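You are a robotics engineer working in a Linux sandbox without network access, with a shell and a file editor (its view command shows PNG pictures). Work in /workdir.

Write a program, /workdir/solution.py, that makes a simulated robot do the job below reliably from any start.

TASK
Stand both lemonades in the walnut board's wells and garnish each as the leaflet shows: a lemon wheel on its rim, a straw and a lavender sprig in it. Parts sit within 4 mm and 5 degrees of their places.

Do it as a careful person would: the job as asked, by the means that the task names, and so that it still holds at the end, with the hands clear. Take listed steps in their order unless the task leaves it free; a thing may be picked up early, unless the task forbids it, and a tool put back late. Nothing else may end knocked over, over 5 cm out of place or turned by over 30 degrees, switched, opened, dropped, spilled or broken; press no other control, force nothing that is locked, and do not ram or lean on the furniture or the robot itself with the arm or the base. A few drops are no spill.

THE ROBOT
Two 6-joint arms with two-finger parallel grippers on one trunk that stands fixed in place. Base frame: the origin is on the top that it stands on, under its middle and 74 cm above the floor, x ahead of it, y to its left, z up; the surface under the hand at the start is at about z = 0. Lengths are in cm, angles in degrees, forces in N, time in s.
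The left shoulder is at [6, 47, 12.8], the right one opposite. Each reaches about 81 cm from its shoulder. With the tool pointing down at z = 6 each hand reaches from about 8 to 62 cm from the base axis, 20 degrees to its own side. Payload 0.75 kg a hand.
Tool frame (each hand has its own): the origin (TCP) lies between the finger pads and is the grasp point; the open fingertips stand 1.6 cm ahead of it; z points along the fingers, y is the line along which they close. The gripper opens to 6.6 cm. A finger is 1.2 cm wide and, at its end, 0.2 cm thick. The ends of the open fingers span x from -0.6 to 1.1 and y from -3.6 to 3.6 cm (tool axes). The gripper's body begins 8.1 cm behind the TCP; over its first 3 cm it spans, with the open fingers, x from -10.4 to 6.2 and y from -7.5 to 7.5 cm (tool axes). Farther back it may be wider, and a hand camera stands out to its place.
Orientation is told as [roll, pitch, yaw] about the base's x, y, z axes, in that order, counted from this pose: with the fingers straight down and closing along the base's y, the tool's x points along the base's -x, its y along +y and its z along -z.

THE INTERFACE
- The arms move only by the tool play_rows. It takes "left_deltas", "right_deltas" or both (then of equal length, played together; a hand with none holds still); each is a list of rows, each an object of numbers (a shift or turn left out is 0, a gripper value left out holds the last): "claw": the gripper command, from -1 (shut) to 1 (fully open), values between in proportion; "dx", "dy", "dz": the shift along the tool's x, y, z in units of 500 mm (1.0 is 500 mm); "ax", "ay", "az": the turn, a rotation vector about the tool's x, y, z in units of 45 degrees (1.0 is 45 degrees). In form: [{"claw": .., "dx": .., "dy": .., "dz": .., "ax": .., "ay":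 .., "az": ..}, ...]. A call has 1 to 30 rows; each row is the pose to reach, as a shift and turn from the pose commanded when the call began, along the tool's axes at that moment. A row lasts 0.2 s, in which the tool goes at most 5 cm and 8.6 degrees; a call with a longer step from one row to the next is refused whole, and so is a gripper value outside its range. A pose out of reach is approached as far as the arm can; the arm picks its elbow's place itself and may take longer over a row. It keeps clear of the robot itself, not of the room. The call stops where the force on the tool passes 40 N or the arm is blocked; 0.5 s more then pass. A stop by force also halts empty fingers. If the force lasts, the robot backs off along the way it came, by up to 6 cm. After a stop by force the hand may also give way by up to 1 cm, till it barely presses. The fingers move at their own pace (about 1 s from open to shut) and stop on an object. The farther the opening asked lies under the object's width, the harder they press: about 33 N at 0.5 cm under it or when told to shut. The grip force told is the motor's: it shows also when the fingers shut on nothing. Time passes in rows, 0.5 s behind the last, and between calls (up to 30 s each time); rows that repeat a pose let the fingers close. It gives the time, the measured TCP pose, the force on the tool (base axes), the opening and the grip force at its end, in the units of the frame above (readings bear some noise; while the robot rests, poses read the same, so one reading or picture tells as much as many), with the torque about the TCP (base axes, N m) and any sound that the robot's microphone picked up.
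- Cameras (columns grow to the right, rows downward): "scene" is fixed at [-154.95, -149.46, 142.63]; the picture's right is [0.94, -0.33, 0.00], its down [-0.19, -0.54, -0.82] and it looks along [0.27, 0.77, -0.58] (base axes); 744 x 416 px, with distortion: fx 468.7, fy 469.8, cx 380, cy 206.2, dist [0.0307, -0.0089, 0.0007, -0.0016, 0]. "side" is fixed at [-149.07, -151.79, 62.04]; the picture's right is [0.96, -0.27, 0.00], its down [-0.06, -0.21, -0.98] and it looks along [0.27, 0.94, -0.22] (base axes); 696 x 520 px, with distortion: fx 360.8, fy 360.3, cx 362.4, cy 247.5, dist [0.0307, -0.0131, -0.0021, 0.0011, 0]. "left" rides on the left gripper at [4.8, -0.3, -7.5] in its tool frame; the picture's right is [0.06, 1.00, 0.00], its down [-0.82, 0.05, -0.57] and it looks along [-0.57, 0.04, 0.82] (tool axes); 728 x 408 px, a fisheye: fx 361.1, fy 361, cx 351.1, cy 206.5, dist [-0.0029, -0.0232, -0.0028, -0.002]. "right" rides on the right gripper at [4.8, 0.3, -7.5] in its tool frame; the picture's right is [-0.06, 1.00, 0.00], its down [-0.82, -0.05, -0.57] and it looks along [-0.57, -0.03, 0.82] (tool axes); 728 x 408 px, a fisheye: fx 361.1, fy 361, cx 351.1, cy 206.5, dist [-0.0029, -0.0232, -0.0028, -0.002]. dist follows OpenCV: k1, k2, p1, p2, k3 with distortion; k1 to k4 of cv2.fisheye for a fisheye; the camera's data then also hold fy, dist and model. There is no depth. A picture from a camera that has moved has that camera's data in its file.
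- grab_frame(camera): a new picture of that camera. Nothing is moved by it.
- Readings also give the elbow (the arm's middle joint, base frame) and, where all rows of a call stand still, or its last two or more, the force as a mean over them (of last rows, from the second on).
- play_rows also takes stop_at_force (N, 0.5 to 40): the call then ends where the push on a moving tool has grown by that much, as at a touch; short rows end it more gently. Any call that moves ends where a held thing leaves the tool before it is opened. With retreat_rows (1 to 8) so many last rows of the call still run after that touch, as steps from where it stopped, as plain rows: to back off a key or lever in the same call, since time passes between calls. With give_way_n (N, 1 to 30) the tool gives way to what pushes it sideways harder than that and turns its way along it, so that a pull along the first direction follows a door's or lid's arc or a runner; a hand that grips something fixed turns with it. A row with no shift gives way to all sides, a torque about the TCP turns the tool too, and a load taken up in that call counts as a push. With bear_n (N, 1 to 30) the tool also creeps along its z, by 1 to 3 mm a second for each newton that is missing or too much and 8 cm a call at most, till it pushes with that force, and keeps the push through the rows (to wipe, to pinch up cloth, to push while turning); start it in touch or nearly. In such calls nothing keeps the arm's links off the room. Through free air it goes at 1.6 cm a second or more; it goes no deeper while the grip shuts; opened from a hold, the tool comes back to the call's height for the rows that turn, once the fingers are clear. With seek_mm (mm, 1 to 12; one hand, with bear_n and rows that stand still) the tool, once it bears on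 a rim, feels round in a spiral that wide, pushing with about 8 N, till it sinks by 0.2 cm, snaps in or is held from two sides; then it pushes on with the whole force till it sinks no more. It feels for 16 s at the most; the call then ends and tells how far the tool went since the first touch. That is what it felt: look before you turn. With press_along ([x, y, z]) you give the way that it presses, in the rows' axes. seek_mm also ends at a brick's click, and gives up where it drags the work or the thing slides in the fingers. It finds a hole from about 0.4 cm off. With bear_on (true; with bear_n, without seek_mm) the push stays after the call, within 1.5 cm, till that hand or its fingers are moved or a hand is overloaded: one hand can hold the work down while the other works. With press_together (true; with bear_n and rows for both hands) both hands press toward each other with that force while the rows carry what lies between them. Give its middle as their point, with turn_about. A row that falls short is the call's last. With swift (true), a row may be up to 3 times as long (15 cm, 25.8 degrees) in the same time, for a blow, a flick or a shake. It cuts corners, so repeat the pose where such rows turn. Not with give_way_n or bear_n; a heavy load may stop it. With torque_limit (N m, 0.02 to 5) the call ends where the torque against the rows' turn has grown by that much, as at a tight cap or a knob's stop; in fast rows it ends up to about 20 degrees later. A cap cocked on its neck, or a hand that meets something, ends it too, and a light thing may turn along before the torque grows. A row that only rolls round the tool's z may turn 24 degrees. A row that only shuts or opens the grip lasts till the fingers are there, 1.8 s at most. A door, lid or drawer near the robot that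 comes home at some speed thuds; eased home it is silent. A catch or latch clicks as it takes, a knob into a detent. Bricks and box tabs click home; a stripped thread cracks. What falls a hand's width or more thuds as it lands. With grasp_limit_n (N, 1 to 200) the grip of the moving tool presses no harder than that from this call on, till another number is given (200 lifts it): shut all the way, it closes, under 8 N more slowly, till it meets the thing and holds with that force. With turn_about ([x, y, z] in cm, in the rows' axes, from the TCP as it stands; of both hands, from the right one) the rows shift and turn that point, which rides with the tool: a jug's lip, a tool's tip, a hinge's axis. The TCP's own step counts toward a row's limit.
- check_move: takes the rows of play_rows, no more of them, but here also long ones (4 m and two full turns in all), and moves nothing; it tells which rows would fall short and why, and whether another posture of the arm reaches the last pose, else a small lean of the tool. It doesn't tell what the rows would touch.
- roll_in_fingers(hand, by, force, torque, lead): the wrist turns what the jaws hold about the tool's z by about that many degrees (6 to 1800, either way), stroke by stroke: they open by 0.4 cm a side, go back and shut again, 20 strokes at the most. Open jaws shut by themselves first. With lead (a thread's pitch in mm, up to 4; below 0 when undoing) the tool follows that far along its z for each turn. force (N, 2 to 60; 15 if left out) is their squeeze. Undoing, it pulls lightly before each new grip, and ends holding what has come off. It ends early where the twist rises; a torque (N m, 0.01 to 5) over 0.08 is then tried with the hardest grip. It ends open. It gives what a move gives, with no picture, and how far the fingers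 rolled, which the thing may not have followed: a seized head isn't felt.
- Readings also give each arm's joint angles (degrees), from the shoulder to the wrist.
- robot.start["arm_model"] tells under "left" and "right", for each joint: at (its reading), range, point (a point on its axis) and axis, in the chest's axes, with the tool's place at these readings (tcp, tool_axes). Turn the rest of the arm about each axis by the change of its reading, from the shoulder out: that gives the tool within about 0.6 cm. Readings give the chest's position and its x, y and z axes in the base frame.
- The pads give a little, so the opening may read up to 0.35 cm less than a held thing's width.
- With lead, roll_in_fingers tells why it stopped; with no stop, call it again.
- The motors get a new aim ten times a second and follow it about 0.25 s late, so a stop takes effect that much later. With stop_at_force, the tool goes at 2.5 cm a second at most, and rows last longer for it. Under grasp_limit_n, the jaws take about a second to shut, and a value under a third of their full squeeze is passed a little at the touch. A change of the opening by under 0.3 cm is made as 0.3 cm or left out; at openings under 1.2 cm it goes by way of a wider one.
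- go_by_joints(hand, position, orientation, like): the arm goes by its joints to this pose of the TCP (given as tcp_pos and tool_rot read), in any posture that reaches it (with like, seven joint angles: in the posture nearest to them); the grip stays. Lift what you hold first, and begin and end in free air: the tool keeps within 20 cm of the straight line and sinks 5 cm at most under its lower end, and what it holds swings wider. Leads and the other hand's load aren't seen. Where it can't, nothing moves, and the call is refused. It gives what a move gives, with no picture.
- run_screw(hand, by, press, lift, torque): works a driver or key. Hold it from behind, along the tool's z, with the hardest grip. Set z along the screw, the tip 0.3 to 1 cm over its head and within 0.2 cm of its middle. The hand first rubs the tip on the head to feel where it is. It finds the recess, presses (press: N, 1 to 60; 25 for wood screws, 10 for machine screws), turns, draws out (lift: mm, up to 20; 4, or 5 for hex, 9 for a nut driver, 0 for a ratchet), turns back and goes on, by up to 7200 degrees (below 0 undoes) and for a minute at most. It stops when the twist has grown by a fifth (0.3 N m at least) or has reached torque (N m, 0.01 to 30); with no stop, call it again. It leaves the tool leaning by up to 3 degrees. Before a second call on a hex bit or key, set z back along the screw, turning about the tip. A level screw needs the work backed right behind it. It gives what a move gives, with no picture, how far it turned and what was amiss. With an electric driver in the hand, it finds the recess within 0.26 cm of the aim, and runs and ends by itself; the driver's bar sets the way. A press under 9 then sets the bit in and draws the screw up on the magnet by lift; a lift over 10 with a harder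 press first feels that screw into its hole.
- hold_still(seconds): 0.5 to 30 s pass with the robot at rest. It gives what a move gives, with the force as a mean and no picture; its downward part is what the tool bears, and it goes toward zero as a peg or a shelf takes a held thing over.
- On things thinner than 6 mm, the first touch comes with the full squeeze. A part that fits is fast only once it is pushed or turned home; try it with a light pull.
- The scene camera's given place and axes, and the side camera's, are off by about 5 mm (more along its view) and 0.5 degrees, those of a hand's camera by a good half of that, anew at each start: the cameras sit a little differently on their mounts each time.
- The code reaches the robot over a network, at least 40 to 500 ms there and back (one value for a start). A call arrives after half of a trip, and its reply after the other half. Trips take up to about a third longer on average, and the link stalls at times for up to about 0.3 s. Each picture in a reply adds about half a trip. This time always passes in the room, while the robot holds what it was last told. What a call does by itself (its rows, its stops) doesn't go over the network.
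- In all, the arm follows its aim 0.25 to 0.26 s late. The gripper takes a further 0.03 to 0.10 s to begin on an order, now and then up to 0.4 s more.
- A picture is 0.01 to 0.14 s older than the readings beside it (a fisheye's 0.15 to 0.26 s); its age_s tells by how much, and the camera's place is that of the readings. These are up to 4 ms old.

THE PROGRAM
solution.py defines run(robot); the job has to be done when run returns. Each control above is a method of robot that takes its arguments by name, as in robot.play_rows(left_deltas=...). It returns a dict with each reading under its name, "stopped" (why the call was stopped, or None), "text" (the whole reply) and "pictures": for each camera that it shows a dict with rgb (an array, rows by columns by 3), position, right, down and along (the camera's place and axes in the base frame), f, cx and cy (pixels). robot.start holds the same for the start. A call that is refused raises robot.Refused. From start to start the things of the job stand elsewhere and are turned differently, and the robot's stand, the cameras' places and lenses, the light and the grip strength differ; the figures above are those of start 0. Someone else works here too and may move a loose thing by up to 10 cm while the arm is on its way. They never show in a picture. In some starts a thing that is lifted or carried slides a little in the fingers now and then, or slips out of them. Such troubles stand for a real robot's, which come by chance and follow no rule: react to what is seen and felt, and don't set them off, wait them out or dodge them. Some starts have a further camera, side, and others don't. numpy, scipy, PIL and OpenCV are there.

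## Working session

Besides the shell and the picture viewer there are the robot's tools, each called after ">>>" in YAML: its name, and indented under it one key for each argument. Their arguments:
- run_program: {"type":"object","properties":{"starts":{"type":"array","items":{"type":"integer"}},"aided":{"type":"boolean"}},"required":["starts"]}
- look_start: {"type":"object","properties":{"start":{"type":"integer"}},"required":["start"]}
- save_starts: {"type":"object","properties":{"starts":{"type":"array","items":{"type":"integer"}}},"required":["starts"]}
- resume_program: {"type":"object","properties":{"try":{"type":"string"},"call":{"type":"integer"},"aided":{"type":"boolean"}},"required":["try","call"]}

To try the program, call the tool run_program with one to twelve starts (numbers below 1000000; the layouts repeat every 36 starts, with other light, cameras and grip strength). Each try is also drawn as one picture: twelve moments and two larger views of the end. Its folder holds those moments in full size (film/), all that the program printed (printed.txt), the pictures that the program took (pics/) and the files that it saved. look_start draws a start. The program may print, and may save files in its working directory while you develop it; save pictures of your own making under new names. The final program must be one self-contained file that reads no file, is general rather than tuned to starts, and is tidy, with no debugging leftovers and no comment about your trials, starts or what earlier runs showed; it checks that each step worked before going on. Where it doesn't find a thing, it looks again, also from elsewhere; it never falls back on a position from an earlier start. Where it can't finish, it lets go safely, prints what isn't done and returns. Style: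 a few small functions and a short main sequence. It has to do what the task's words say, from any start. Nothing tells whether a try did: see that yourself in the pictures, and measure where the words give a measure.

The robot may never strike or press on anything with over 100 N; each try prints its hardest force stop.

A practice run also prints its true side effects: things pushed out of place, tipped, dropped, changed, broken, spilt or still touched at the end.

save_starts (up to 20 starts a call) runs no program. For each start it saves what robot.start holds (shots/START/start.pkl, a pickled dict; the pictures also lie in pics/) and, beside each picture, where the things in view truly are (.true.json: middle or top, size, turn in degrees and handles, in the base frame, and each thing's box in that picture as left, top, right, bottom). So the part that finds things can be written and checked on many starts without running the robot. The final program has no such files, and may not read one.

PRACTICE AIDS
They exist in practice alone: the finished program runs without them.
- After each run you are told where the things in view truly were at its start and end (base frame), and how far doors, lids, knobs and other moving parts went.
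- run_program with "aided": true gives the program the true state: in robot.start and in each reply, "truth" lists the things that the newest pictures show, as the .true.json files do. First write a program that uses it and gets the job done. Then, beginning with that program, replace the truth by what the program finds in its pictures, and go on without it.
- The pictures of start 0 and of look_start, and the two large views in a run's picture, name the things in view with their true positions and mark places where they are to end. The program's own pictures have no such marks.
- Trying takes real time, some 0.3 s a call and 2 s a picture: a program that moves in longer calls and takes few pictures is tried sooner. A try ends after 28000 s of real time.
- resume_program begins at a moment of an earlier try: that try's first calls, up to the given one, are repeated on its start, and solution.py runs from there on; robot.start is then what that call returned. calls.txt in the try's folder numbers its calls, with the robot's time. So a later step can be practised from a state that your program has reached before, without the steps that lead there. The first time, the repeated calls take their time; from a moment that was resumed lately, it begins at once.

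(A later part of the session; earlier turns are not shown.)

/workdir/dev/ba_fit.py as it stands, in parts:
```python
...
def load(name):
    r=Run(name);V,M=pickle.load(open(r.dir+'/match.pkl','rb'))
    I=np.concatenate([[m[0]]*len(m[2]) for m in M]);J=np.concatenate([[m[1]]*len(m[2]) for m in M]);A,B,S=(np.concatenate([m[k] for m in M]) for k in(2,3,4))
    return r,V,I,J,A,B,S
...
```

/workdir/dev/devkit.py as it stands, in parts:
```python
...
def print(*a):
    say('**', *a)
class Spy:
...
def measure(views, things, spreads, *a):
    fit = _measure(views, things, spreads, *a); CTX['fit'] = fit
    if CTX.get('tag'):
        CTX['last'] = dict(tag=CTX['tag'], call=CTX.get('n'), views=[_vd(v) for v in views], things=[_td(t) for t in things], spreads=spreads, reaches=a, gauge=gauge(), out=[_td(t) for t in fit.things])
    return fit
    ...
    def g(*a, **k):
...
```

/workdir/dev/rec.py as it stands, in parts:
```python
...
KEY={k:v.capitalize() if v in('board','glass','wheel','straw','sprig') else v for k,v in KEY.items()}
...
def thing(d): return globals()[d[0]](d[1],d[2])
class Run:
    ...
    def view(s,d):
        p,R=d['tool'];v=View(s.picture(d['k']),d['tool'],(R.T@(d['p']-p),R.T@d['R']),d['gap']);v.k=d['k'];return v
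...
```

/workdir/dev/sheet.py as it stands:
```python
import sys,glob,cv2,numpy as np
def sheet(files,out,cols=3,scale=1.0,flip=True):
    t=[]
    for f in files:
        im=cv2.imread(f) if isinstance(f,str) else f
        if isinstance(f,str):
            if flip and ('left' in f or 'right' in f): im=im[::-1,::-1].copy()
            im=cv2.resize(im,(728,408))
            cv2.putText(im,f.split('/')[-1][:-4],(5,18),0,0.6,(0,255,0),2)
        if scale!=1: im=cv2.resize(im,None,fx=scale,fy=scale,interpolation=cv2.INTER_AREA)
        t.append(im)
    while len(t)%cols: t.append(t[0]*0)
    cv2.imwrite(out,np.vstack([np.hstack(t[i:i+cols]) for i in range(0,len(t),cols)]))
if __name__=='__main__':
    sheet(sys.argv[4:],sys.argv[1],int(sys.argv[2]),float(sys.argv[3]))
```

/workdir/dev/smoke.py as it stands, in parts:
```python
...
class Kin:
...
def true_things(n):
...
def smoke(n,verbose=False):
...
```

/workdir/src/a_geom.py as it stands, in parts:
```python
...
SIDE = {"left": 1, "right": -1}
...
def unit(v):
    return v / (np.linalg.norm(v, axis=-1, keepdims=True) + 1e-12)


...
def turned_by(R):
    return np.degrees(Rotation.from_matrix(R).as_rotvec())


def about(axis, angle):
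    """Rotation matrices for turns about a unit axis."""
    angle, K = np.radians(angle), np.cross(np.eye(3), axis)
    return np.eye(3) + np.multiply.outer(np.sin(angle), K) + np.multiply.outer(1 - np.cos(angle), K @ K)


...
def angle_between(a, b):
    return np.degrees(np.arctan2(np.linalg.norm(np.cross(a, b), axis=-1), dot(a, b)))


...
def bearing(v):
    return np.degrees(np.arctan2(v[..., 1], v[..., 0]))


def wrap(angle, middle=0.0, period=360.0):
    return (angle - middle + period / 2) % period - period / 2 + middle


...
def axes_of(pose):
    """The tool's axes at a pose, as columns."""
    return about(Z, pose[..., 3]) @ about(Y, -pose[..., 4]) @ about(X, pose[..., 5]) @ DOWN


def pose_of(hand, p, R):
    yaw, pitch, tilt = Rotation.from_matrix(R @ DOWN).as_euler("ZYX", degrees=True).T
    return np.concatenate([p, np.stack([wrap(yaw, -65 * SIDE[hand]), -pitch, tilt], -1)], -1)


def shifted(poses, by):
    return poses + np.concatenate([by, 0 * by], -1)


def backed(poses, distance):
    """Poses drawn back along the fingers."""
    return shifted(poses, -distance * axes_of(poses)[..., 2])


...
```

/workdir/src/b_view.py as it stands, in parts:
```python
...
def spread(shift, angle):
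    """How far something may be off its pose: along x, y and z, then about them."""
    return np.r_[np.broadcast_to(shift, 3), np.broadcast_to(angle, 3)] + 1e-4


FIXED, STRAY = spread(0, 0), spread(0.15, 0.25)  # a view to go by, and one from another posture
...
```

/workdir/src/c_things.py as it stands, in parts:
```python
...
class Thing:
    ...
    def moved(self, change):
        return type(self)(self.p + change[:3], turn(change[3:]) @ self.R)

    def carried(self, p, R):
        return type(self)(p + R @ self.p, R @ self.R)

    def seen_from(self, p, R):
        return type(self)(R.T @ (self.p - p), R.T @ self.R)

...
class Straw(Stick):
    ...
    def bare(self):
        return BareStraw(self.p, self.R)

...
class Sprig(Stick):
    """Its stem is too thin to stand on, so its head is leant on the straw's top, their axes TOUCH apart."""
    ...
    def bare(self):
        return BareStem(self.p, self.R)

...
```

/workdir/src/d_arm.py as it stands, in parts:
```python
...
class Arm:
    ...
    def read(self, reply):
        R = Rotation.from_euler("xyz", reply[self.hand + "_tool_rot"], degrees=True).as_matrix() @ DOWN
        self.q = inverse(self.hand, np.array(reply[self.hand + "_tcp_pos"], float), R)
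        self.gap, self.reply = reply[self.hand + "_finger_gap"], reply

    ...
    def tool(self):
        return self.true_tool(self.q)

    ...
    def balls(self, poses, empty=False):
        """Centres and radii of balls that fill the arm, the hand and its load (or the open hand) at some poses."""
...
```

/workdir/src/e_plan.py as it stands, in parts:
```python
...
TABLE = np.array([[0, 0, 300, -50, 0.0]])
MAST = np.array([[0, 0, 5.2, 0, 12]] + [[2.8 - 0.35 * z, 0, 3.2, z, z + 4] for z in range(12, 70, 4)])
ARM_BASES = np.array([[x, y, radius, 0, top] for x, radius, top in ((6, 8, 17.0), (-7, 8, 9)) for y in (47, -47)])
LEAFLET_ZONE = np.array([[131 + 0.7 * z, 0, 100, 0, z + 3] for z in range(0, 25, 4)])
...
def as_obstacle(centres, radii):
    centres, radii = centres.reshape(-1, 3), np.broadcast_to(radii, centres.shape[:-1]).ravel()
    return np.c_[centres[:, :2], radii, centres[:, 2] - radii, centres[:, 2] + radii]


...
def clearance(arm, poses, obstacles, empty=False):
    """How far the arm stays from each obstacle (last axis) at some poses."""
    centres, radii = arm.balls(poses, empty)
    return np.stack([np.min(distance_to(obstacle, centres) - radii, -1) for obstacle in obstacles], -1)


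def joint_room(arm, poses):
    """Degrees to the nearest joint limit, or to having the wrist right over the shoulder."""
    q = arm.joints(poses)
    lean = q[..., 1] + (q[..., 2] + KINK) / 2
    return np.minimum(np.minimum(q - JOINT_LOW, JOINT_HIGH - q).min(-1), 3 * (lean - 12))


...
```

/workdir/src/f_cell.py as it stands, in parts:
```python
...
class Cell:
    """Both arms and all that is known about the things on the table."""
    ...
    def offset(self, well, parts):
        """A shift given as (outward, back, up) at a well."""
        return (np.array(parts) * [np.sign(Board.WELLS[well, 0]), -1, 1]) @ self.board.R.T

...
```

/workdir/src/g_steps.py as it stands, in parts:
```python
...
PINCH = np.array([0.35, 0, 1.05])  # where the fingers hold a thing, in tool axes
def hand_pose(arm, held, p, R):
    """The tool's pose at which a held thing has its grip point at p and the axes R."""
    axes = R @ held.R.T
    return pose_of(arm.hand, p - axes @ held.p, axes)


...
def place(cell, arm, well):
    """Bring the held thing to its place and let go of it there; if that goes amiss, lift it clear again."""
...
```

>>> resume_program:
  try: "030_start29"
  call: 757
  aided: true

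```text
start 29: the program ran to its end; ended at 1219 s after 17 calls; force stops 0; side effects: none; picture: runs/040_start29/film.png
truly, at the start (base frame, cm): walnut serving board middle [17.0, 2.3, 0.9], turned -82.0 degrees; slim lemonade glass middle [3.5, 20.2, 7.5], turned -90.0 degrees; slit lemon wheel middle [4.8, -17.2, 3.2], turned 9.0 degrees; copper straw middle [32.6, -18.7, 10.6], turned -75.0 degrees; cut lavender sprig middle [27.6, 17.8, 11.2], turned -95.0 degrees; slim lemonade glass middle [15.5, 23.1, 7.5], turned -111.0 degrees; slit lemon wheel middle [5.7, -22.7, 3.2], turned 9.0 degrees; copper straw middle [34.0, -24.1, 10.6], turned -75.0 degrees; cut lavender sprig middle [15.5, 32.4, 11.2], turned -56.0 degrees; leaflet middle [42.3, 9.3, 13.3], turned -92.0 degrees; white bud vase middle [27.2, 20.3, 3.5], turned -94.0 degrees; bamboo straw holder middle [33.3, -21.4, 2.5], turned -75.0 degrees; white bud vase middle [13.3, 33.8, 3.5], turned -54.0 degrees; steel garnish dish middle [8.6, -19.4, 1.8], turned -81.0 degrees
truly, at the end (base frame, cm): walnut serving board middle [17.0, 2.3, 0.9], turned -82.0 degrees; slim lemonade glass middle [17.8, -3.8, 8.3], turned -69.0 degrees; slit lemon wheel middle [18.2, -6.4, 15.4], turned -82.0 degrees; copper straw middle [18.3, -3.1, 12.0], turned -53.0 degrees; cut lavender sprig middle [18.4, -1.8, 13.3], turned -150.0 degrees; slim lemonade glass middle [16.3, 8.2, 8.3], turned -165.0 degrees; slit lemon wheel middle [15.9, 10.8, 15.4], turned 100.0 degrees; copper straw middle [17.0, 7.7, 12.0], turned -57.0 degrees; cut lavender sprig middle [15.6, 32.6, 11.2], turned -57.0 degrees; steel garnish dish middle [8.6, -19.4, 1.8], turned -82.0 degrees; leaflet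 middle [42.3, 9.3, 13.3], turned -92.0 degrees; white bud vase middle [27.2, 20.4, 3.5], turned -93.0 degrees; bamboo straw holder middle [33.3, -21.4, 2.5], turned -75.0 degrees; white bud vase middle [13.3, 33.8, 3.5], turned -54.0 degrees
 0 z 13.6 t3 ahead 1.03 left -0.08 (-0.04) -> t11 moved 1.4 1.2 straw t0 dyaw 3
```

```bash
cd /workdir && cat dev/smoke.py | cut -c1-260; cat dev/lib.py | cut -c1-200; sed -n '/^SIDE/,$p' src/a_geom.py | grep -v '^$' | head -120
```

```text
"""Kinematic dry run with perfect sight: tests the planning on the saved layouts."""
exec(open('/workdir/dev/lib.py').read())
import traceback
class Kin:
    class Refused(Exception): pass
    def __init__(s,start):
        s.start=start;s.r={k:v for k,v in start.items()};s.r['text']='';s.r['stopped']=None;s.t=0;s.calls=0;s.pics=0
    def tool(s,h): return np.array(s.r[h+'_tcp_pos'],float),Rotation.from_euler('xyz',s.r[h+'_tool_rot'],degrees=True).as_matrix()@DOWN
    def check_move(s,**k): return {'text':''}
    def hold_still(s,seconds): s.t+=seconds;s.calls+=1;return dict(s.r)
    def grab_frame(s,camera):
        s.pics+=1;s.calls+=1;a=s.cell.arms[camera];p,R=s.tool(camera);A=R@a.given_mount[1]
        return dict(s.r,pictures={camera:dict(s.start['pictures'][camera],position=p+R@a.given_mount[0],right=A[:,0],down=A[:,1],along=A[:,2])})
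    def play_rows(s,left_deltas=None,right_deltas=None,grasp_limit_n=None,**kw):
        h='left' if left_deltas else 'right';rows=left_deltas or right_deltas;p,R=s.tool(h);s.calls+=1;s.t+=.2*len(rows)+.5
        assert 1<=len(rows)<=30,len(rows)
        D=np.array([[r.get(k,0) for k in('dx','dy','dz','ax','ay','az')] for r in [{}]+rows]);Rs=turn(45*D[:,3:])
        st=np.linalg.norm(np.diff(50*D[:,:3],axis=0),axis=1).max();tu=np.linalg.norm(turned_by(np.swapaxes(Rs[:-1],1,2)@Rs[1:]),axis=1).max()
        assert st<=5 and tu<=8.6,(st,tu)
        if 'claw' in rows[-1]:
            g=(rows[-1]['claw']+1)*3.3;s.r[h+'_finger_gap']=g if g>.1 else {30:5.5,5:.6,12:.68,3:1.}.get(grasp_limit_n,.6)
            return dict(s.r)
        p,R=p+R@D[-1,:3]*50,R@Rs[-1]
        q=inverse(h,p,R);e,w=forward(h,q)[2:]
        q[1]+=.02*np.linalg.norm((w-shoulder(h))[:2])*0;q0=s.cell.arms[h].q
        def droop(q):
            e,w=forward(h,q)[2:];return np.array([0,.02*np.linalg.norm((w-shoulder(h))[:2]),.017*np.linalg.norm((w-e)[:2]),0,0,0])
        # rows count from the last command
        a=s.cell.arms[h];c=a.q+FRICTION*a.slack-droop(a.q);p,R=forward(h,c)[:2]
        q=inverse(h,p+R@D[-1,:3]*50,R@Rs[-1]);q=q+droop(q+droop(q));p,R=forward(h,q)[:2]
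        s.r[h+'_tcp_pos']=p;s.r[h+'_tool_rot']=Rotation.from_matrix(R@DOWN).as_euler('xyz',degrees=True)
        return dict(s.r)
Cell0=Cell
def true_things(n):
    T={}
    for c in('scene','side','left','right'):
        f=f'/workdir/shots/{n}/pics/000_{c}.true.json'
        if os.path.exists(f):
            for t in json.load(open(f))['things']: T[t['name'],tuple(t['centre'])]=t
    out=[];board=None
    for t in T.values():
        k=KEY.get(t['name'].split()[0]);c=np.array(t['centre']);R=about(Z,t['yaw'])@about(Y,t['tilt'])
        if k=='board': board=Board(c*[1,1,0],about(Z,wrap(t['yaw'],90,180)))
        for kind,name,m in((Glass,'glass',7.5),(Wheel,'wheel',0),(Straw,'straw',10),(Sprig,'sprig',11.5)):
            if k==name: out.append(kind(c+(kind.GRIP-m)*R[:,2],R))
    return board,out
def smoke(n,verbose=False):
    G=globals();G['Cell']=Cell0;rob=Kin(pickle.load(open(f'/workdir/shots/{n}/start.pkl','rb')));cell=rob.cell=Cell(rob);board,things=true_things(n);notes=[]
    def ready(cell):
        cell.board=board;cell.stock=list(things);cell.stands=[t.stand()[None] for t in things]
        for arm in cell.arms.values(): cell.park(arm)
    def share(views,t): return [round(float(v.shows(v.pixels(t.place(t.MARKS))).mean()),1) for v in views]
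    def sight(views,thing,prior): return thing
    def compare(cell,well,views,guesses):
        t=guesses[0];d=[unit((v.p-t.p)*[1,1,0]) for v in views[:2]];a=angle_between(*d)
        s=f'{t.NAME[:6]} w{well} z{t.p[2]:.1f} apart {a:.0f} dist {[int(np.linalg.norm(v.p-t.p)) for v in views[:2]]} elev {[int(90-angle_between(v.p-t.p,Z)) for v in views[:2]]} {share(views[:2],t)}'
        if verbose: print('   ',s)
        elif a<35 or a>150: notes.append(s)
        return t
    G.update(get_ready=ready,sight=sight,compare=compare,survey=lambda *a:None,plumb=lambda views,stick,board:stick,slide=lambda *a:0,search=lambda *a:notes.append('SEARCH'),print=lambda *a,**k:__builtins__.print(*a,**k))
    t0=time.process_time()
    G['Cell']=lambda robot:cell
    try: run(rob)
    except Exception: notes.append(traceback.format_exc()[-500:])
    print(n,f'placed {len(cell.placed)} ok {sum(cell.verdicts.values())} setbacks {sum(cell.setbacks.values())} t {rob.t:.0f} calls {rob.calls} pics {rob.pics} cpu {time.process_time()-t0:.0f}',*notes,sep=' | ',flush=True)
if __name__=='__main__':
    for n in sys.argv[1:]: smoke(int(n),len(sys.argv)==2)
import glob,pickle,sys,time,os,json
for f in sorted(glob.glob('/workdir/src/[a-z]_*.py')): exec(compile(open(f).read(),f,'exec'))
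np.set_printoptions(precision=2,suppress=True,linewidth=200)
class Fake:
    def __init__(s,start): s.start=start
KEY={'walnut': 'board', 'slim': 'glass', 'slit': 'wheel', 'copper': 'straw', 'cut': 'sprig', 'white': 'vase', 'bamboo': 'holder', 'steel': 'dish'}
SIDE = {"left": 1, "right": -1}
UPPER_ARM, FOREARM, HAND, KINK = 30.594, 30.0, 19.97, 11.31
JOINT_LOW = np.array([-170, -100, 16, -165, 22, -168])
JOINT_HIGH = np.array([170, 66, 165, 165, 122, 168])
OPEN = 6.6
FRICTION = np.array([0.17, 0.5, 0.5, 0.15, 0.13, 0.15])  # half of each joint's dead band
class Trouble(Exception):
    """A step cannot be done as planned."""
class Missing(Trouble):
    """A thing is not where it ought to be."""
class Slipped(Trouble):
    """A thing has left an arm's fingers."""
    def __init__(self, arm, thing):
        super().__init__(f"the {thing.NAME} has slipped out of the fingers")
        self.arm, self.thing = arm, thing
# ---------------------------------------------------------------- geometry
def unit(v):
    return v / (np.linalg.norm(v, axis=-1, keepdims=True) + 1e-12)
def dot(a, b):
    return np.sum(a * b, -1)
def turn(vector):
    """Rotation matrices for rotation vectors in degrees."""
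    return Rotation.from_rotvec(np.radians(vector)).as_matrix()
def turned_by(R):
    return np.degrees(Rotation.from_matrix(R).as_rotvec())
def about(axis, angle):
    """Rotation matrices for turns about a unit axis."""
    angle, K = np.radians(angle), np.cross(np.eye(3), axis)
    return np.eye(3) + np.multiply.outer(np.sin(angle), K) + np.multiply.outer(1 - np.cos(angle), K @ K)
def swing(a, b):
    """The least turn from one unit vector to another."""
    return turn(unit(np.cross(a, b)) * angle_between(a, b))
def angle_between(a, b):
    return np.degrees(np.arctan2(np.linalg.norm(np.cross(a, b), axis=-1), dot(a, b)))
def heading(angle):
    return about(Z, angle) @ X
def bearing(v):
    return np.degrees(np.arctan2(v[..., 1], v[..., 0]))
def wrap(angle, middle=0.0, period=360.0):
    return (angle - middle + period / 2) % period - period / 2 + middle
def ring(n):
    return heading(np.arange(n) * 360.0 / n)
def axes_of(pose):
    """The tool's axes at a pose, as columns."""
    return about(Z, pose[..., 3]) @ about(Y, -pose[..., 4]) @ about(X, pose[..., 5]) @ DOWN
def pose_of(hand, p, R):
    yaw, pitch, tilt = Rotation.from_matrix(R @ DOWN).as_euler("ZYX", degrees=True).T
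    return np.concatenate([p, np.stack([wrap(yaw, -65 * SIDE[hand]), -pitch, tilt], -1)], -1)
def shifted(poses, by):
    return poses + np.concatenate([by, 0 * by], -1)
def backed(poses, distance):
    """Poses drawn back along the fingers."""
    return shifted(poses, -distance * axes_of(poses)[..., 2])
def shoulder(hand):
    return np.array([6.0, 47.0 * SIDE[hand], 12.8])
def forward(hand, q):
    """TCP, tool axes, elbow and wrist for joint angles."""
    s, (q1, q2, q3, q4, q5, q6) = SIDE[hand], np.moveaxis(q, -1, 0)
    waist = about(Z, -s * q1)
    elbow = shoulder(hand) + UPPER_ARM * (waist @ about(Y, q2 + KINK))[..., 2]
    fore = waist @ about(Y, q2 + q3)
    wrist = elbow + FOREARM * fore[..., 2]
    R = fore @ about(Z, -s * q4) @ about(Y, q5) @ about(Z, -s * q6)
    return wrist + HAND * R[..., 2], R, elbow, wrist
def inverse(hand, p, R):
    """Joint angles for a TCP and tool axes; out of reach, the elbow comes out past its limit."""
    s, w = SIDE[hand], p - HAND * R[..., 2] - shoulder(hand)
    d = np.linalg.norm(w, axis=-1)
    lean = np.degrees(np.arccos(w[..., 2] / d))
    up, down = (np.degrees(np.arccos(np.clip((a * a + d * d - b * b) / (2 * a * d), -1, 1)))
                for a, b in ((UPPER_ARM, FOREARM), (FOREARM, UPPER_ARM)))
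    fore = about(Z, bearing(w)) @ about(Y, lean + down)
    W = np.swapaxes(fore, -1, -2) @ R
    q4 = np.degrees(np.arctan2(W[..., 1, 2], W[..., 0, 2]))
    q5 = np.degrees(np.arccos(np.clip(W[..., 2, 2], -1, 1)))
    q6 = np.degrees(np.arctan2(W[..., 2, 1], -W[..., 2, 0]))
    return np.stack([-s * bearing(w), lean - up - KINK, up + down + KINK, -s * q4, q5, -s * q6], -1)
class Camera:
    """A fisheye picture and where it was taken from."""
    def __init__(self, picture, p, R):
        self.picture, self.p, self.R = picture, p, R
        self.focal = np.array([picture["f"], picture["fy"]])
        self.middle = np.array([picture["cx"], picture["cy"]])
        self.size = np.array(picture["rgb"].shape[1::-1])
    def stretch(self, angle):
        return np.polyval(np.r_[self.picture["dist"][::-1], 1], np.minimum(angle, 1.25) ** 2)
    def pixels(self, points):
        v = (points - self.p) @ self.R
        angle = np.arctan2(np.hypot(v[..., 0], v[..., 1]), v[..., 2])
        return unit(v[..., :2]) * (angle * self.stretch(angle))[..., None] * self.focal + self.middle
    def rays(self, pixels):
        m = (pixels - self.middle) / self.focal
        angle = radius = np.linalg.norm(m, axis=-1, keepdims=True)
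        for _ in range(8):
            angle = radius / self.stretch(angle)
        return np.concatenate([unit(m) * np.sin(angle), np.cos(angle)], -1) @ self.R.T
    def holds(self, pixels, margin=3):
        return np.all((pixels > margin) & (pixels < self.size - 1 - margin), -1)
```

```bash
cd /workdir && cat > dev/t_head.py <<'E'
exec(open('/workdir/dev/smoke.py').read().split("if __name__")[0])
H=np.array([-180,-160,-140,-60,-40,-20,0,20,40,60,140,160])
tot={}
for n in range(36):
    rob=Kin(pickle.load(open(f'/workdir/shots/{n}/start.pkl','rb')));cell=rob.cell=Cell(rob);cell.board,things=true_things(n)
    for w in (0,1):
        for k in (Glass,Wheel,Straw): cell.placed[k,w]=cell.seat(k,w);cell.verdicts[k,w]=True
    if n<36: print(n,cell.board.p[:2],round(bearing(cell.board.R[:,0])),end='; ')
    for w in (1,0):
        seat=cell.seat(Sprig,w);u=bearing(seat.R[:,2])
        obst=[ARM_BASES,TABLE,LEAFLET_ZONE,MAST]+[as_obstacle(*t.balls()) for t in cell.placed.values()]
        for h,arm in cell.arms.items():
            for pitch in (62,55,48,40,32):
                held=Sprig(PINCH,axes_of(np.array([0,0,0,0,pitch,0.])).T)
                poses=hand_pose(arm,held,np.tile(seat.p,(len(H),1)),about(Z,u+H*SIDE[h]))
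                sweep=np.array([backed(poses,b) for b in (0,2,5,9)]+[shifted(poses,by+0*poses[:,:3]) for by in cell.offset(w,Sprig.STAGES)])
                c=clearance(arm,sweep,obst,True).min(0);r=joint_room(arm,sweep).min(0)
                tot.setdefault((h,w,pitch),[]).append((r>1)*(c[:,4:].min(1)>.3)*(c[:,3]>1.5))
        cell.placed[Sprig,w]=seat
print('\n',' '*16,H)
for k,v in tot.items(): print('%-16s'%str(k[0]+' w%d p%d'%k[1:]),' '.join('%4d'%x for x in np.sum(v,0)))
E
python3 dev/t_head.py
```

```text
0 [20.1 -0.5] 86; 1 [15.5 -6.9] 90; 2 [16.9 -1.2] 94; 3 [18.   4.5] 87; 4 [16.5  2.7] 76; 5 [19.  -1.5] 106; 6 [16.3  2.4] 90; 7 [16.   1.9] 103; 8 [23.8  0.3] 113; 9 [17.1 -1.3] 78; 10 [16.5  0.6] 66; 11 [19.7  0. ] 86; 12 [17.1  1.6] 90; 13 [25.   1.6] 89; 14 [16.7  4.3] 83; 15 [16.4 -4. ] 102; 16 [18.1  0.2] 82; 17 [17.5  3.2] 96; 18 [19.9 -1.1] 89; 19 [15.2  1. ] 102; 20 [14.  -3.1] 94; 21 [16.9 -0.9] 88; 22 [18.5 -0.9] 71; 23 [20.3 -1.4] 78; 24 [17.8 -1.1] 94; 25 [23.2  1.2] 87; 26 [24.1 -0.6] 120; 27 [15.2 -5.1] 85; 28 [16.6  2.9] 88; 29 [17.   2.3] 98; 30 [21.5 -1.9] 103; 31 [21.2 -9.5] 79; 32 [16.8  0.1] 72; 33 [19.   2.9] 87; 34 [21.8  0.8] 88; 35 [15.5  0.1] 94; 
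                  [-180 -160 -140  -60  -40  -20    0   20   40   60  140  160]
left w1 p62         0    1   20   19   23    3    0    0    0    0    0    0
left w1 p55         0    0   13   31   26    9    0    0    0    0    0    0
left w1 p48         0    0    4   32   27    8    0    0    0    0    0    0
left w1 p40         0    0    0   27   14    4    0    0    0    0    0    0
left w1 p32         0    0    0    8    3    0    0    0    0    0    0    0
right w1 p62        0   12   32   22   32   23    7    2    0    0    0    0
right w1 p55        0    9   26   31   33   29    8    2    0    0    0    0
right w1 p48        0    7   20   36   36   28    9    1    0    0    0    0
right w1 p40        0    2   12   36   32   17    7    0    0    0    0    0
right w1 p32        0    0    7   30   20    9    1    0    0    0    0    0
left w0 p62         0   12   31   18   33   23   11    0    0    0    0    0
left w0 p55         0    6   26   27   35   24   16    0    0    0    0    0
left w0 p48         0    4   21   36   35   27    9    0    0    0    0    0
left w0 p40         0    0   14   35   29   20    5    0    0    0    0    0
left w0 p32         0    0    4   28   24    9    0    0    0    0    0    0
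right w0 p62        0    0    0   24    0    0    1    0    0    0    0    0
right w0 p55        0    0    0   34    0    0    2    0    0    0    0    0
right w0 p48        0    0    0   36    0    0    1    0    0    0    0    0
right w0 p40        0    0    3   24   12    0    0    0    0    0    0    0
right w0 p32        0    0    1    7    4    0    0    0    0    0    0    0
```

```bash
cd /workdir && cat src/b_view.py | grep -v '^$'; sed -n '40,80p' dev/rec.py | cut -c1-200
```

```text
# ---------------------------------------------------------------- pictures
# A finger in tool axes, y counted from its pad: the edges that the hand's camera sees, and its hull.
FINGER_EDGES = np.array([[1.71, 2.17, -2.78], [0.86, 0.03, 1.70], [-0.13, -0.01, 1.58], [-2.42, 0.64, -4.70]])
FINGER_HULL = np.vstack([FINGER_EDGES, [[2.3, 2.7, -5.0], [2.15, 2.65, -3.5], [2.15, 0.6, -3.5], [1.8, 3.2, -6.5],
                                        [-2.9, 0.7, -6.2], [-2.0, 3.4, -7.0], [1.5, 0.6, -7.0]]])
# Hues as ranges of log(red / green) and of log(green / blue) in white light.
HUES = {"walnut": (0.12, 0.55, 0.05, 0.5), "lemon": (-0.1, 0.25, 0.55, 3.0), "copper": (0.32, 0.9, 0.3, 1.3),
        "drink": (0.18, 1.0, -1.0, -0.15), "bloom": (-0.05, 0.32, -1.0, -0.15), "leaf": (-0.6, -0.03, 0.08, 0.9)}
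def finger_points(points, gap):
    """Points of both fingers at an opening."""
    return ((points + Y * gap / 2) * np.array([[[1, 1, 1]], [[1, -1, 1]]])).reshape(-1, 3)
def sample(image, pixels):
    return map_coordinates(image, [pixels[..., 1], pixels[..., 0]], order=1, mode="nearest")
class View(Camera):
    """A hand camera's picture with its colour maps and the part of it that the fingers leave free."""
    def __init__(self, picture, tool, mount, gap):
        super().__init__(picture, *mount)
        hidden = np.zeros(self.size[::-1], np.uint8)
        for hull in finger_points(FINGER_HULL, gap).reshape(2, -1, 3):
            pixels = self.pixels(np.linspace(hull[:, None], hull[None], 5).reshape(-1, 3))
            cv2.fillConvexPoly(hidden, cv2.convexHull(pixels.astype(np.int32)), 1)
        self.free = 1 - cv2.dilate(hidden, np.ones((7, 7)))
        self.tool, self.gap, self.p, self.R = tool, gap, tool[0] + tool[1] @ mount[0], tool[1] @ mount[1]
        rgb = picture["rgb"].astype(np.float32) + 6
        grey = (rgb.min(2) > 80) & (rgb.max(2) < np.minimum(255, 1.35 * rgb.min(2)))
        if grey.sum() > 500:
            rgb /= np.median(rgb[grey] / rgb[grey].mean(1, keepdims=True), 0)
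        red, green, blue = np.log(cv2.GaussianBlur(rgb, (0, 0), 0.7)).transpose(2, 0, 1)
        self.maps = {"light": np.log(rgb.mean(2)), "blue": rgb[..., 2] / 255, "red": red - green, "yellow": green - blue}
    def at(self, name, pixels):
        if name in self.maps:
            return sample(self.maps[name], pixels)
        red, yellow = self.at("red", pixels), self.at("yellow", pixels)
        if name == "warm":
            return red + yellow
        limits = HUES[name]
        inside = np.min([red - limits[0], limits[1] - red, yellow - limits[2], limits[3] - yellow], 0)
        return np.clip(0.5 + inside / 0.1, 0, 1)
    def shows(self, pixels):
        return self.holds(pixels) & (sample(self.free, pixels) > 0)
    def moved(self, change):
        """This view with the camera shifted and turned about the TCP."""
        other, D, (p, R) = copy(self), turn(change[3:]), self.tool
        other.tool, other.p, other.R = (p + change[:3], D @ R), p + change[:3] + D @ (self.p - p), D @ self.R
        return other
def probe(view, thing, curve, steps):
    """Look across one curve of a thing's outline.
    Gives, for its points in view: where they are, how their pixels move across the curve with them,
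    the curve's normals in the picture, and how much each step along these looks like the edge.
    """
    points, along, outward, response = curve
    points = thing.place(points)
    shown = view.shows(view.pixels(points))
    points, along, outward = points[shown], along[shown] @ thing.R.T, outward[shown] @ thing.R.T
    pixels = view.pixels(points)
    slopes = (view.pixels(points[:, None] + 0.01 * np.eye(3)) - pixels[:, None]) / 0.01
    normals = unit(np.einsum("ni,nij->nj", along, slopes))[:, ::-1] * [1, -1]
    normals *= np.sign(np.einsum("ni,nij,nj->n", outward, slopes, normals))[:, None]
    slopes = dot(slopes, normals[:, None])
    def spots(offset):
        return pixels[:, None] + (steps + offset)[..., None] * normals[:, None]
    strength = response(lambda name, d=0: view.at(name, spots(d)), np.linalg.norm(slopes, axis=1, keepdims=True))
    return points, slopes, normals, np.maximum(strength, 0) * view.shows(spots(0))
def find_edges(view, thing, reach):
    """Seek a thing's outline in a picture, within reach of where it ought to be.
    Gives the outline's points in view, their slopes, how many pixels outward their edges lie
    (nan where there is none), and the number of each point's curve.
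    """
    steps = np.linspace(-1, 1, 49) * max(2.5, reach * view.focal[0] / np.linalg.norm(thing.p - view.p))
    parts = [probe(view, thing, curve, steps) for curve in thing.outline(thing.local(view.p))]
    points, slopes, normals, strength = map(np.concatenate, zip(*parts))
    strength = gaussian_filter1d(strength, max(0.5, 0.4 / (steps[1] - steps[0])), axis=1)
    crests = np.sqrt(np.minimum(strength, 4)) * (strength > 1) * (strength == maximum_filter1d(strength, 3, axis=1))
    crests[:, [0, -1]] = 0
    shifts = (np.linspace(0, 1, 9)[:, None, None] * ring(32)[:, :2]).reshape(-1, 2)
    index = np.rint((normals @ shifts.T + 1) * 24).astype(int)
    votes = np.take_along_axis(gaussian_filter1d(crests, 2.5, axis=1), index, 1).sum(0) * (1 - 0.3 * dot(shifts, shifts))
    crests *= np.exp(-((np.arange(49) - index[:, [np.argmax(votes)]]) / 14) ** 2)
    gaps = np.where(crests.max(1) > 0.05, steps[np.argmax(crests, 1)], np.nan)
    return points, slopes, gaps, np.repeat(range(len(parts)), [len(part[0]) for part in parts])
def spread(shift, angle):
    """How far something may be off its pose: along x, y and z, then about them."""
    return np.r_[np.broadcast_to(shift, 3), np.broadcast_to(angle, 3)] + 1e-4
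FIXED, STRAY = spread(0, 0), spread(0.15, 0.25)  # a view to go by, and one from another posture
def measure(views, things, spreads, reaches=(0.8, 0.4, 0.15, 0.08)):
    """Shift and turn views and things, within their spreads, till the outlines lie on the pictures' edges.
    The result has the moved views and things, their covariance, and for each view and thing how many
    points of the outline are in view (shown) and how many lie on an edge (hits).
    """
    n, spreads = len(views), np.concatenate(spreads)
    x = np.zeros(len(spreads))
    for reach in reaches:
        moved = [item.moved(change) for item, change in zip([*views, *things], x.reshape(-1, 6))]
        rows, notes = [], []
        for i, j in product(range(n), range(n, len(moved))):
            points, slopes, gaps, curves = find_edges(moved[i], moved[j], reach)
            row = np.zeros((len(points), len(moved), 6))
            for k, centre, sign in ((i, moved[i].tool[0], -1), (j, moved[j].p, 1)):
                row[:, k] = sign * np.c_[slopes, np.radians(np.cross(points - centre, slopes))]
            pair, scale = i * len(things) + j - n, np.linalg.norm(slopes, axis=1)
            rows.append(row.reshape(len(points), len(x)))
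            notes.append(np.c_[gaps, np.hypot(0.4, moved[j].FUZZ * scale), 0.2 * reach * scale, 10 * pair + curves])
        gaps, error, slack, curves = np.vstack(notes).T
        found, pairs = ~np.isnan(gaps), (curves // 10).astype(int)
        step, covariance, misses = solve(np.vstack(rows)[found], gaps[found], error[found], slack[found],
                                         curves[found], x, spreads)
        x = x + step
    moved = [item.moved(change) for item, change in zip([*views, *things], x.reshape(-1, 6))]
    shown, hits = (np.bincount(chosen, minlength=n * len(things)).reshape(n, -1)
                   for chosen in (pairs, pairs[found][np.abs(misses) < 2 * error[found]]))
    return SimpleNamespace(views=moved[:n], things=moved[n:], covariance=covariance, shown=shown, hits=hits)
def quality(fit, thing=0, views=slice(None)):
    """About the share of a thing's outline that a measurement found in some of its views."""
    return fit.hits[views, thing].sum() / (fit.shown[views, thing].sum() + 30)
def solve(slopes, gaps, error, slack, curves, x, spreads):
    """One robust step of measure. Blur and glare may make each curve as a whole seem a little wider or thinner."""
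    member = curves[:, None] == np.unique(curves)
    A, prior = np.c_[slopes, member], np.r_[spreads, np.full(member.shape[1], 0.5)] ** -2
    x, misses = np.pad(x, (0, member.shape[1])), np.zeros(len(gaps))
    trust = 1 / (error ** 2 * np.maximum(1, member @ member.sum(0) / 20))
    for _ in range(6):
        weight = trust / (1 + (misses / np.maximum(error, slack)) ** 2) ** 1.5
        covariance = np.linalg.inv(A.T * weight @ A + np.diag(prior))
        step = covariance @ (A.T @ (weight * gaps) - prior * x)
        misses = gaps - A @ step
    return step[:len(spreads)], covariance[:len(spreads), :len(spreads)], misses
def grid(low, high, step):
    return np.stack(np.meshgrid(*(np.arange(a, b, step) for a, b in zip(low, high)), indexing="ij"), -1)
def peaks(score, cells, count, apart):
    """The best cells of a score, no two of them close together."""
    score, cells, best = score.ravel().copy(), cells.reshape(score.size, -1), []
    while len(best) < count and score.max() > 0:
        best.append(cells[np.argmax(score)])
        score[np.linalg.norm(cells[:, :2] - best[-1][:2], axis=1) < apart] = 0
    return best
        cur+=[(pts[ok],(0,255,0)),(pts[~ok],(0,0,255))]
    if not sum(len(c[0]) for c in cur): cur=[(things[0].p[None],(255,0,0))]
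    return draw(view,cur,zoom,size=size,text=text,gain=gain,box=box)
def strip(view,t,lo=-1,hi=24,half=1.6,res=36,gain=1.3):
    """The picture rectified onto the plane through a stick's axis."""
    side=unit(np.cross(t.R[:,2],view.p-t.p));z=np.arange(hi,lo,-1/res);u=np.arange(-half,half,1/res)
    P=t.place(np.outer(z,Z))[:,None]+u[:,None]*side;px=view.pixels(P).astype(np.float32)
    im=cv2.remap(np.clip(view.picture['rgb'][...,::-1]*gain,0,255).astype(np.uint8),px[...,0],px[...,1],cv2.INTER_CUBIC)
    im[::12,len(u)//2]=(0,0,255);return im
```

```bash
cd /workdir && cat > dev/t_alpha.py <<'E'
exec(open('/workdir/dev/rec.py').read())
out=[]
for d in sorted(glob.glob(f'/workdir/runs/{sys.argv[1]}')):
    if not os.path.exists(d+'/rec.pkl'): continue
    R=Run(d.split('/')[-1])
    for i,r in enumerate(R.rec):
        if r['tag']!='release' or r['thing'][0]!='Sprig': continue
        t=thing(r['thing']);m=t.place(11.5*Z)
        def trs(k,kind,far=5): return sorted([x for x in (R.pics[k]['truth'] if k<len(R.pics) else None) or [] if KEY.get(x['name'].split()[0])==kind and np.linalg.norm((np.array(x['centre'])-m))<far],key=lambda x:np.linalg.norm(np.array(x['centre'])-m))
        a=trs(r['k'],'Sprig');w=trs(r['k'],'Straw');z=[x for k in range(r['k']+1,r['k']+5) for x in trs(k,'Sprig')]
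        if not a or not z or not w or w[0]['tilt']>1: continue
        pl=[x for x in R.rec[:i] if x['tag']=='plumb'][-1];g=pl['gauge']
        views=[R.view(v) for v in pl['raw']];owns=[R.view(v) for v in pl['own']];stick=thing(pl['stick']);board=thing(pl['board']);own=owns[0]
        S={tuple(x['centre']):x for v in pl['raw'] for x in trs(v['k'],'Straw',16) if x['tilt']==0}
        S=sorted({round(c[1]/3):c for c in S}.values(),key=lambda c:np.linalg.norm(c-m));S=[c for j,c in enumerate(S) if j==0 or np.linalg.norm(np.array(c)-S[0])>3][:2]
        straws=[Straw(g[1]@c+g[2]+8.3*Z,np.eye(3)) for c in S]
        held=stick.seen_from(*own.tool);n=len(views)
        views=[v.moved(np.r_[0,0,0,turned_by(own.tool[1]@o.tool[1].T)]*0) for v,o in zip(views,owns)]
        fit=measure(views,[stick.bare(),board]+straws,[spread(.35,.6)]*n+[spread(.2,1),FIXED]+[spread((.2,.2,.1),0)]*len(straws),(.6,.4,.25,.12))
        vs=fit.views
        fit=measure(vs,fit.things[:1]+fit.things[2:],[spread(.1,.3)]*n+[spread(.1,1)]+[spread(.1,0)]*len(straws),(.3,.15,.08,.05))
        new=Sprig(fit.things[0].p,fit.things[0].R);old=thing(pl['out'][0]);sd=np.sqrt(np.diag(fit.covariance))[6*n+3:6*n+5]
        ta=[x for x in R.pics[pl['raw'][0]['k']]['truth'] if 'sprig' in x['name'] and np.linalg.norm(g[1]@x['centre']+g[2]-old.place(11.5*Z))<2]
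        rel=new.seen_from(*own.tool).carried(*r['tool']);straw=fit.things[1]
        v=R.view(dict(pl['own'][0],k=r['k'],tool=r['tool'],p=r['tool'][0]+r['tool'][1]@own.tool[1].T@(own.p-own.tool[0]),R=r['tool'][1]@own.tool[1].T@own.R))
        f2=measure([v],[straw],[FIXED,spread(.3,0)],(.5,.25,.1,.05))
        out.append(dict(n=d.split('start')[-1],i=i,hand=r['hand'],old=_t if 0 else (old.p,old.R),new=(new.p,new.R),sd=sd,tp=ta[0]['tilt'] if ta else -1,rel0=(t.p,t.R),rel=(rel.p,rel.R),straw=straw.p,straw2=f2.things[0].p,hits2=f2.hits.sum(),tool=r['tool'],eye=v.p,own=own.tool,a=a[0],w=w[0],z=z[0],ns=len(straws),drift=[turned_by(own.tool[1]@o.tool[1].T) for o in owns]))
        print(out[-1]['n'],np.degrees(old.R[:2,2]),np.degrees(new.R[:2,2]),'%.2f %.2f'%(angle_between(old.R[:,2],Z),angle_between(new.R[:,2],Z)),out[-1]['tp'],sd,len(straws),flush=True)
pickle.dump(out,open('/tmp/alpha.pkl','wb'))
E
time python3 dev/t_alpha.py '030_*'
```

```text
1 [ 2.2  -0.88] [ 2.19 -0.78] 2.37 2.33 2 [0.11 0.1 ] 2
1 [1.3  0.29] [1.21 0.25] 1.33 1.24 1 [0.09 0.12] 2
15 [-0.39 -1.41] [-0.02 -1.01] 1.46 1.01 2 [0.11 0.13] 2
15 [ 0.52 -1.16] [ 0.7  -1.27] 1.27 1.45 2 [0.1  0.12] 2
15 [ 0.78 -0.61] [ 0.94 -0.57] 0.99 1.10 1 [0.1  0.13] 2
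15 [1.62 0.62] [1.41 0.94] 1.74 1.70 2 [0.1  0.11] 2
22 [ 1.44 -1.26] [ 1.55 -1.04] 1.91 1.87 2 [0.1  0.11] 2
22 [1.03 0.55] [1.03 0.59] 1.16 1.19 1 [0.09 0.13] 2
22 [ 0.99 -0.29] [ 1.11 -0.32] 1.03 1.16 1 [0.1  0.12] 2
23 [ 1.04 -0.87] [ 1.38 -0.96] 1.36 1.68 2 [0.09 0.11] 2
23 [ 1.44 -1.17] [ 1.52 -1.06] 1.85 1.85 2 [0.09 0.11] 2
25 [1.22 0.05] [ 1.57 -0.33] 1.22 1.60 2 [0.11 0.11] 2
25 [1.21 0.57] [1.59 0.44] 1.34 1.65 2 [0.11 0.1 ] 2
25 [ 1.34 -0.68] [ 1.55 -0.73] 1.50 1.71 2 [0.09 0.11] 2
25 [ 0.92 -0.96] [ 1.18 -1.09] 1.33 1.61 1 [0.09 0.1 ] 2
26 [1.37 0.22] [1.25 0.02] 1.39 1.25 1 [0.11 0.1 ] 2
26 [ 1.48 -0.37] [ 1.13 -0.42] 1.53 1.21 1 [0.09 0.11] 2
26 [ 0.29 -2.25] [-0.1  -2.07] 2.27 2.07 3 [0.11 0.11] 2
26 [ 1.19 -0.31] [ 0.83 -0.37] 1.23 0.91 1 [0.09 0.1 ] 2
27 [ 1.44 -0.7 ] [ 1.23 -0.56] 1.60 1.35 1 [0.11 0.11] 2
27 [1.94 0.14] [1.89 0.31] 1.95 1.92 2 [0.11 0.13] 1
29 [1.03 0.51] [1.39 0.59] 1.15 1.51 2 [0.11 0.11] 2
29 [3.03 2.41] [3.72 2.89] 3.88 4.71 4 [0.11 0.12] 2
29 [1.76 0.08] [2.02 0.11] 1.76 2.02 2 [0.1  0.11] 2
30 [ 1.84 -0.32] [ 2.08 -0.27] 1.87 2.09 2 [0.11 0.12] 2
30 [1.58 0.55] [1.88 0.54] 1.67 1.95 2 [0.09 0.1 ] 2
30 [ 3.65 -2.11] [ 3.95 -2.26] 4.22 4.56 5 [0.11 0.12] 2
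30 [ 2.36 -0.68] [ 2.56 -0.63] 2.46 2.63 3 [0.1 0.1] 2
31 [ 1.99 -1.05] [ 2.24 -1.25] 2.25 2.56 3 [0.11 0.11] 2
31 [ 1.75 -0.15] [ 1.81 -0.25] 1.76 1.82 2 [0.09 0.1 ] 2
31 [ 1.3  -0.61] [ 1.21 -0.43] 1.43 1.29 1 [0.1  0.11] 2
32 [ 1.67 -0.41] [ 1.93 -0.71] 1.72 2.06 2 [0.12 0.11] 1
32 [ 2.22 -0.46] [ 1.96 -0.64] 2.26 2.06 2 [0.11 0.11] 1
32 [ 1.95 -0.95] [ 1.98 -1.03] 2.16 2.23 2 [0.11 0.11] 1
32 [ 2.52 -1.39] [ 2.53 -1.38] 2.88 2.89 3 [0.13 0.12] 1
32 [ 1.21 -0.42] [ 1.55 -0.54] 1.28 1.64 2 [0.12 0.12] 1
33 [2.05 0.23] [2.35 0.13] 2.07 2.35 2 [0.1  0.12] 2
33 [ 2.31 -0.12] [2.94 0.1 ] 2.31 2.94 3 [0.11 0.11] 2
33 [1.46 0.4 ] [1.66 0.22] 1.52 1.67 2 [0.09 0.1 ] 2
real	0m50.024s
user	1m7.292s
sys	0m0.387s
```

```bash
cd /workdir && cat > dev/t_alpha2.py <<'E'
exec(open('/workdir/dev/rec.py').read())
rows=[]
for o in pickle.load(open('/tmp/alpha.pkl','rb')):
    t=Sprig(*o['rel']);foot=t.place(0*Z)[:2];head=t.place(19.8*Z)[:2]
    def alpha(top):
        c=top-head;l=head-foot;u=unit(l)
        return np.degrees(np.arctan2(u[0]*c[1]-u[1]*c[0],u@c)),np.linalg.norm(c)
    s1=o['straw'][:2];ray=unit((o['straw']-o['eye'])[:2]);nrm=np.array([-ray[1],ray[0]]);ds=nrm@(o['straw2'][:2]-s1);s2=s1+ds*nrm
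    u=unit(np.r_[head-foot,0]);mv=np.array(o['z']['centre'])-o['a']['centre'];side=np.cross(u,mv)[2]
    a1,r1=alpha(s1);a2,r2=alpha(s2)
    rows.append((a2,'%2s %s lean %.1f t%d z %.1f | a %5.1f r %.2f | own ds %5.2f (%2d) a %5.1f r %.2f | hdg %4.0f -> t%-2d side %4.1f %s'%(o['n'],o['hand'][0],angle_between(t.R[:,2],Z),o['a']['tilt'],o['a']['centre'][2],a1,r1,ds,o['hits2'],a2,r2,wrap(pose_of(o['hand'],*o['tool'])[3]-bearing(u)),o['z']['tilt'],side,'OK' if o['z']['tilt']<4 else '')))
for _,s in sorted(rows): print(s)
E
python3 dev/t_alpha2.py
```

```text
26 r lean 1.2 t1 z 14.1 | a -24.4 r 1.24 | own ds -0.01 (39) a -24.9 r 1.25 | hdg   17 -> t13 side -2.3 
22 l lean 1.9 t2 z 13.8 | a -13.4 r 1.03 | own ds -0.23 (32) a -24.8 r 0.89 | hdg  -59 -> t2  side  0.0 OK
31 l lean 1.2 t1 z 13.9 | a -16.2 r 0.86 | own ds -0.17 (35) a -24.7 r 0.74 | hdg  -73 -> t2  side -0.0 OK
29 r lean 2.0 t2 z 13.8 | a -23.7 r 0.82 | own ds -0.02 (33) a -24.5 r 0.84 | hdg   34 -> t1  side -0.1 OK
27 l lean 1.5 t1 z 13.7 | a -22.1 r 1.43 | own ds  0.12 (21) a -23.5 r 1.55 | hdg -138 -> t13 side  0.2 
15 l lean 1.7 t2 z 13.8 | a -11.0 r 1.11 | own ds -0.21 (33) a -19.0 r 0.96 | hdg  -65 -> t2  side  0.0 OK
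26 r lean 0.6 t1 z 14.0 | a -14.1 r 1.31 | own ds -0.04 (55) a -15.3 r 1.34 | hdg   42 -> t2  side -0.0 OK
27 r lean 1.7 t2 z 13.8 | a -12.4 r 1.09 | own ds -0.02 (27) a -13.3 r 1.11 | hdg   36 -> t2  side  0.0 OK
33 r lean 2.3 t3 z 13.8 | a -15.5 r 1.01 | own ds  0.08 (36) a -12.9 r 0.95 | hdg   46 -> t2  side  0.0 OK
31 l lean 1.3 t1 z 14.0 | a  -6.6 r 0.90 | own ds -0.11 (26) a -12.3 r 0.82 | hdg  -58 -> t12 side  2.2 
31 l lean 2.2 t2 z 13.8 | a   2.0 r 0.73 | own ds -0.19 (18) a -11.6 r 0.64 | hdg  -38 -> t2  side -0.0 OK
23 l lean 1.4 t2 z 13.9 | a -18.0 r 1.31 | own ds  0.24 (25) a -10.0 r 1.46 | hdg  -52 -> t3  side -0.1 OK
 1 l lean 1.3 t1 z 14.0 | a  -9.5 r 0.85 | own ds  0.00 (21) a  -9.3 r 0.85 | hdg  -64 -> t1  side -0.1 OK
 1 l lean 1.3 t1 z 13.8 | a  -4.7 r 1.12 | own ds -0.11 (21) a  -9.3 r 1.06 | hdg  -49 -> t2  side -0.0 OK
15 l lean 1.8 t2 z 13.8 | a  -6.1 r 1.18 | own ds  0.07 (31) a  -8.3 r 1.24 | hdg -140 -> t15 side -2.6 
29 l lean 1.8 t2 z 13.7 | a   4.1 r 0.91 | own ds -0.28 (43) a  -7.4 r 0.69 | hdg  -61 -> t2  side -0.0 OK
30 l lean 1.8 t1 z 13.9 | a  -9.4 r 1.34 | own ds -0.12 (23) a  -7.2 r 1.22 | hdg -130 -> t2  side -0.0 OK
22 l lean 1.2 t1 z 13.7 | a  -1.3 r 1.13 | own ds -0.16 (54) a  -6.9 r 1.00 | hdg  -61 -> t2  side  0.0 OK
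22 l lean 1.1 t1 z 13.8 | a  -1.8 r 1.11 | own ds -0.17 (48) a  -5.8 r 0.95 | hdg  -76 -> t14 side  2.2 
30 l lean 1.9 t2 z 13.8 | a   0.6 r 1.19 | own ds -0.14 (27) a  -4.5 r 1.09 | hdg  -53 -> t14 side  2.2 
33 l lean 1.6 t1 z 13.9 | a   3.2 r 1.14 | own ds -0.21 (31) a  -4.3 r 0.98 | hdg  -56 -> t11 side  0.9 
30 l lean 2.2 t2 z 13.7 | a  -2.0 r 1.03 | own ds -0.03 (23) a  -3.2 r 1.00 | hdg  -59 -> t2  side -0.2 OK
26 r lean 0.9 t1 z 13.9 | a  -1.4 r 1.19 | own ds -0.01 (36) a  -1.8 r 1.20 | hdg   47 -> t13 side -2.4 
23 l lean 2.1 t2 z 13.9 | a  -7.4 r 1.20 | own ds  0.17 (29) a  -1.3 r 1.31 | hdg  -43 -> t2  side -0.1 OK
15 r lean 1.4 t1 z 13.8 | a   1.0 r 1.13 | own ds -0.06 (36) a  -1.2 r 1.17 | hdg   44 -> t2  side -0.0 OK
32 l lean 1.9 t2 z 13.6 | a  -0.3 r 1.37 | own ds  0.02 (38) a   0.2 r 1.38 | hdg  -42 -> t17 side  0.9 
32 r lean 2.1 t2 z 13.8 | a  -0.2 r 0.98 | own ds -0.25 (31) a   1.8 r 1.22 | hdg  103 -> t15 side  1.6 
32 l lean 1.6 t1 z 13.8 | a   3.5 r 1.23 | own ds -0.03 (27) a   2.5 r 1.21 | hdg  -44 -> t14 side  1.2 
25 l lean 1.7 t2 z 13.7 | a   0.9 r 1.09 | own ds  0.13 (36) a   3.4 r 1.21 | hdg  -67 -> t16 side -1.1 
15 r lean 1.8 t1 z 14.0 | a   7.5 r 0.96 | own ds -0.05 (30) a   5.1 r 1.00 | hdg   49 -> t14 side -2.3 
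33 l lean 1.3 t1 z 14.0 | a  17.2 r 1.23 | own ds -0.30 (26) a   6.4 r 1.02 | hdg  -40 -> t13 side -0.4 
26 l lean 1.7 t1 z 13.9 | a   7.7 r 1.43 | own ds -0.01 (25) a   7.8 r 1.42 | hdg -110 -> t15 side -0.9 
25 l lean 1.8 t2 z 13.9 | a   3.9 r 1.03 | own ds  0.20 (31) a  10.5 r 1.19 | hdg  -44 -> t4  side -0.4 
30 l lean 2.3 t3 z 13.8 | a  11.6 r 1.21 | own ds -0.05 (41) a  10.5 r 1.18 | hdg  -53 -> t13 side -0.7 
32 l lean 1.9 t1 z 14.0 | a  15.7 r 1.13 | own ds -0.08 (18) a  12.7 r 1.08 | hdg  -29 -> t15 side  1.5 
25 r lean 1.9 t2 z 13.7 | a   1.1 r 0.98 | own ds  0.33 (38) a  17.9 r 0.77 | hdg   56 -> t5  side -0.5 
32 l lean 1.6 t2 z 13.8 | a  18.4 r 1.29 | own ds  0.02 (30) a  19.1 r 1.31 | hdg  -26 -> t15 side  1.4 
29 l lean 1.8 t2 z 13.6 | a  17.4 r 0.87 | own ds -0.07 (32) a  21.3 r 0.82 | hdg -125 -> t4  side -0.5 
25 r lean 1.6 t2 z 13.9 | a   9.5 r 0.94 | own ds  0.36 (20) a  30.6 r 0.76 | hdg   56 -> t5  side -0.4 
```

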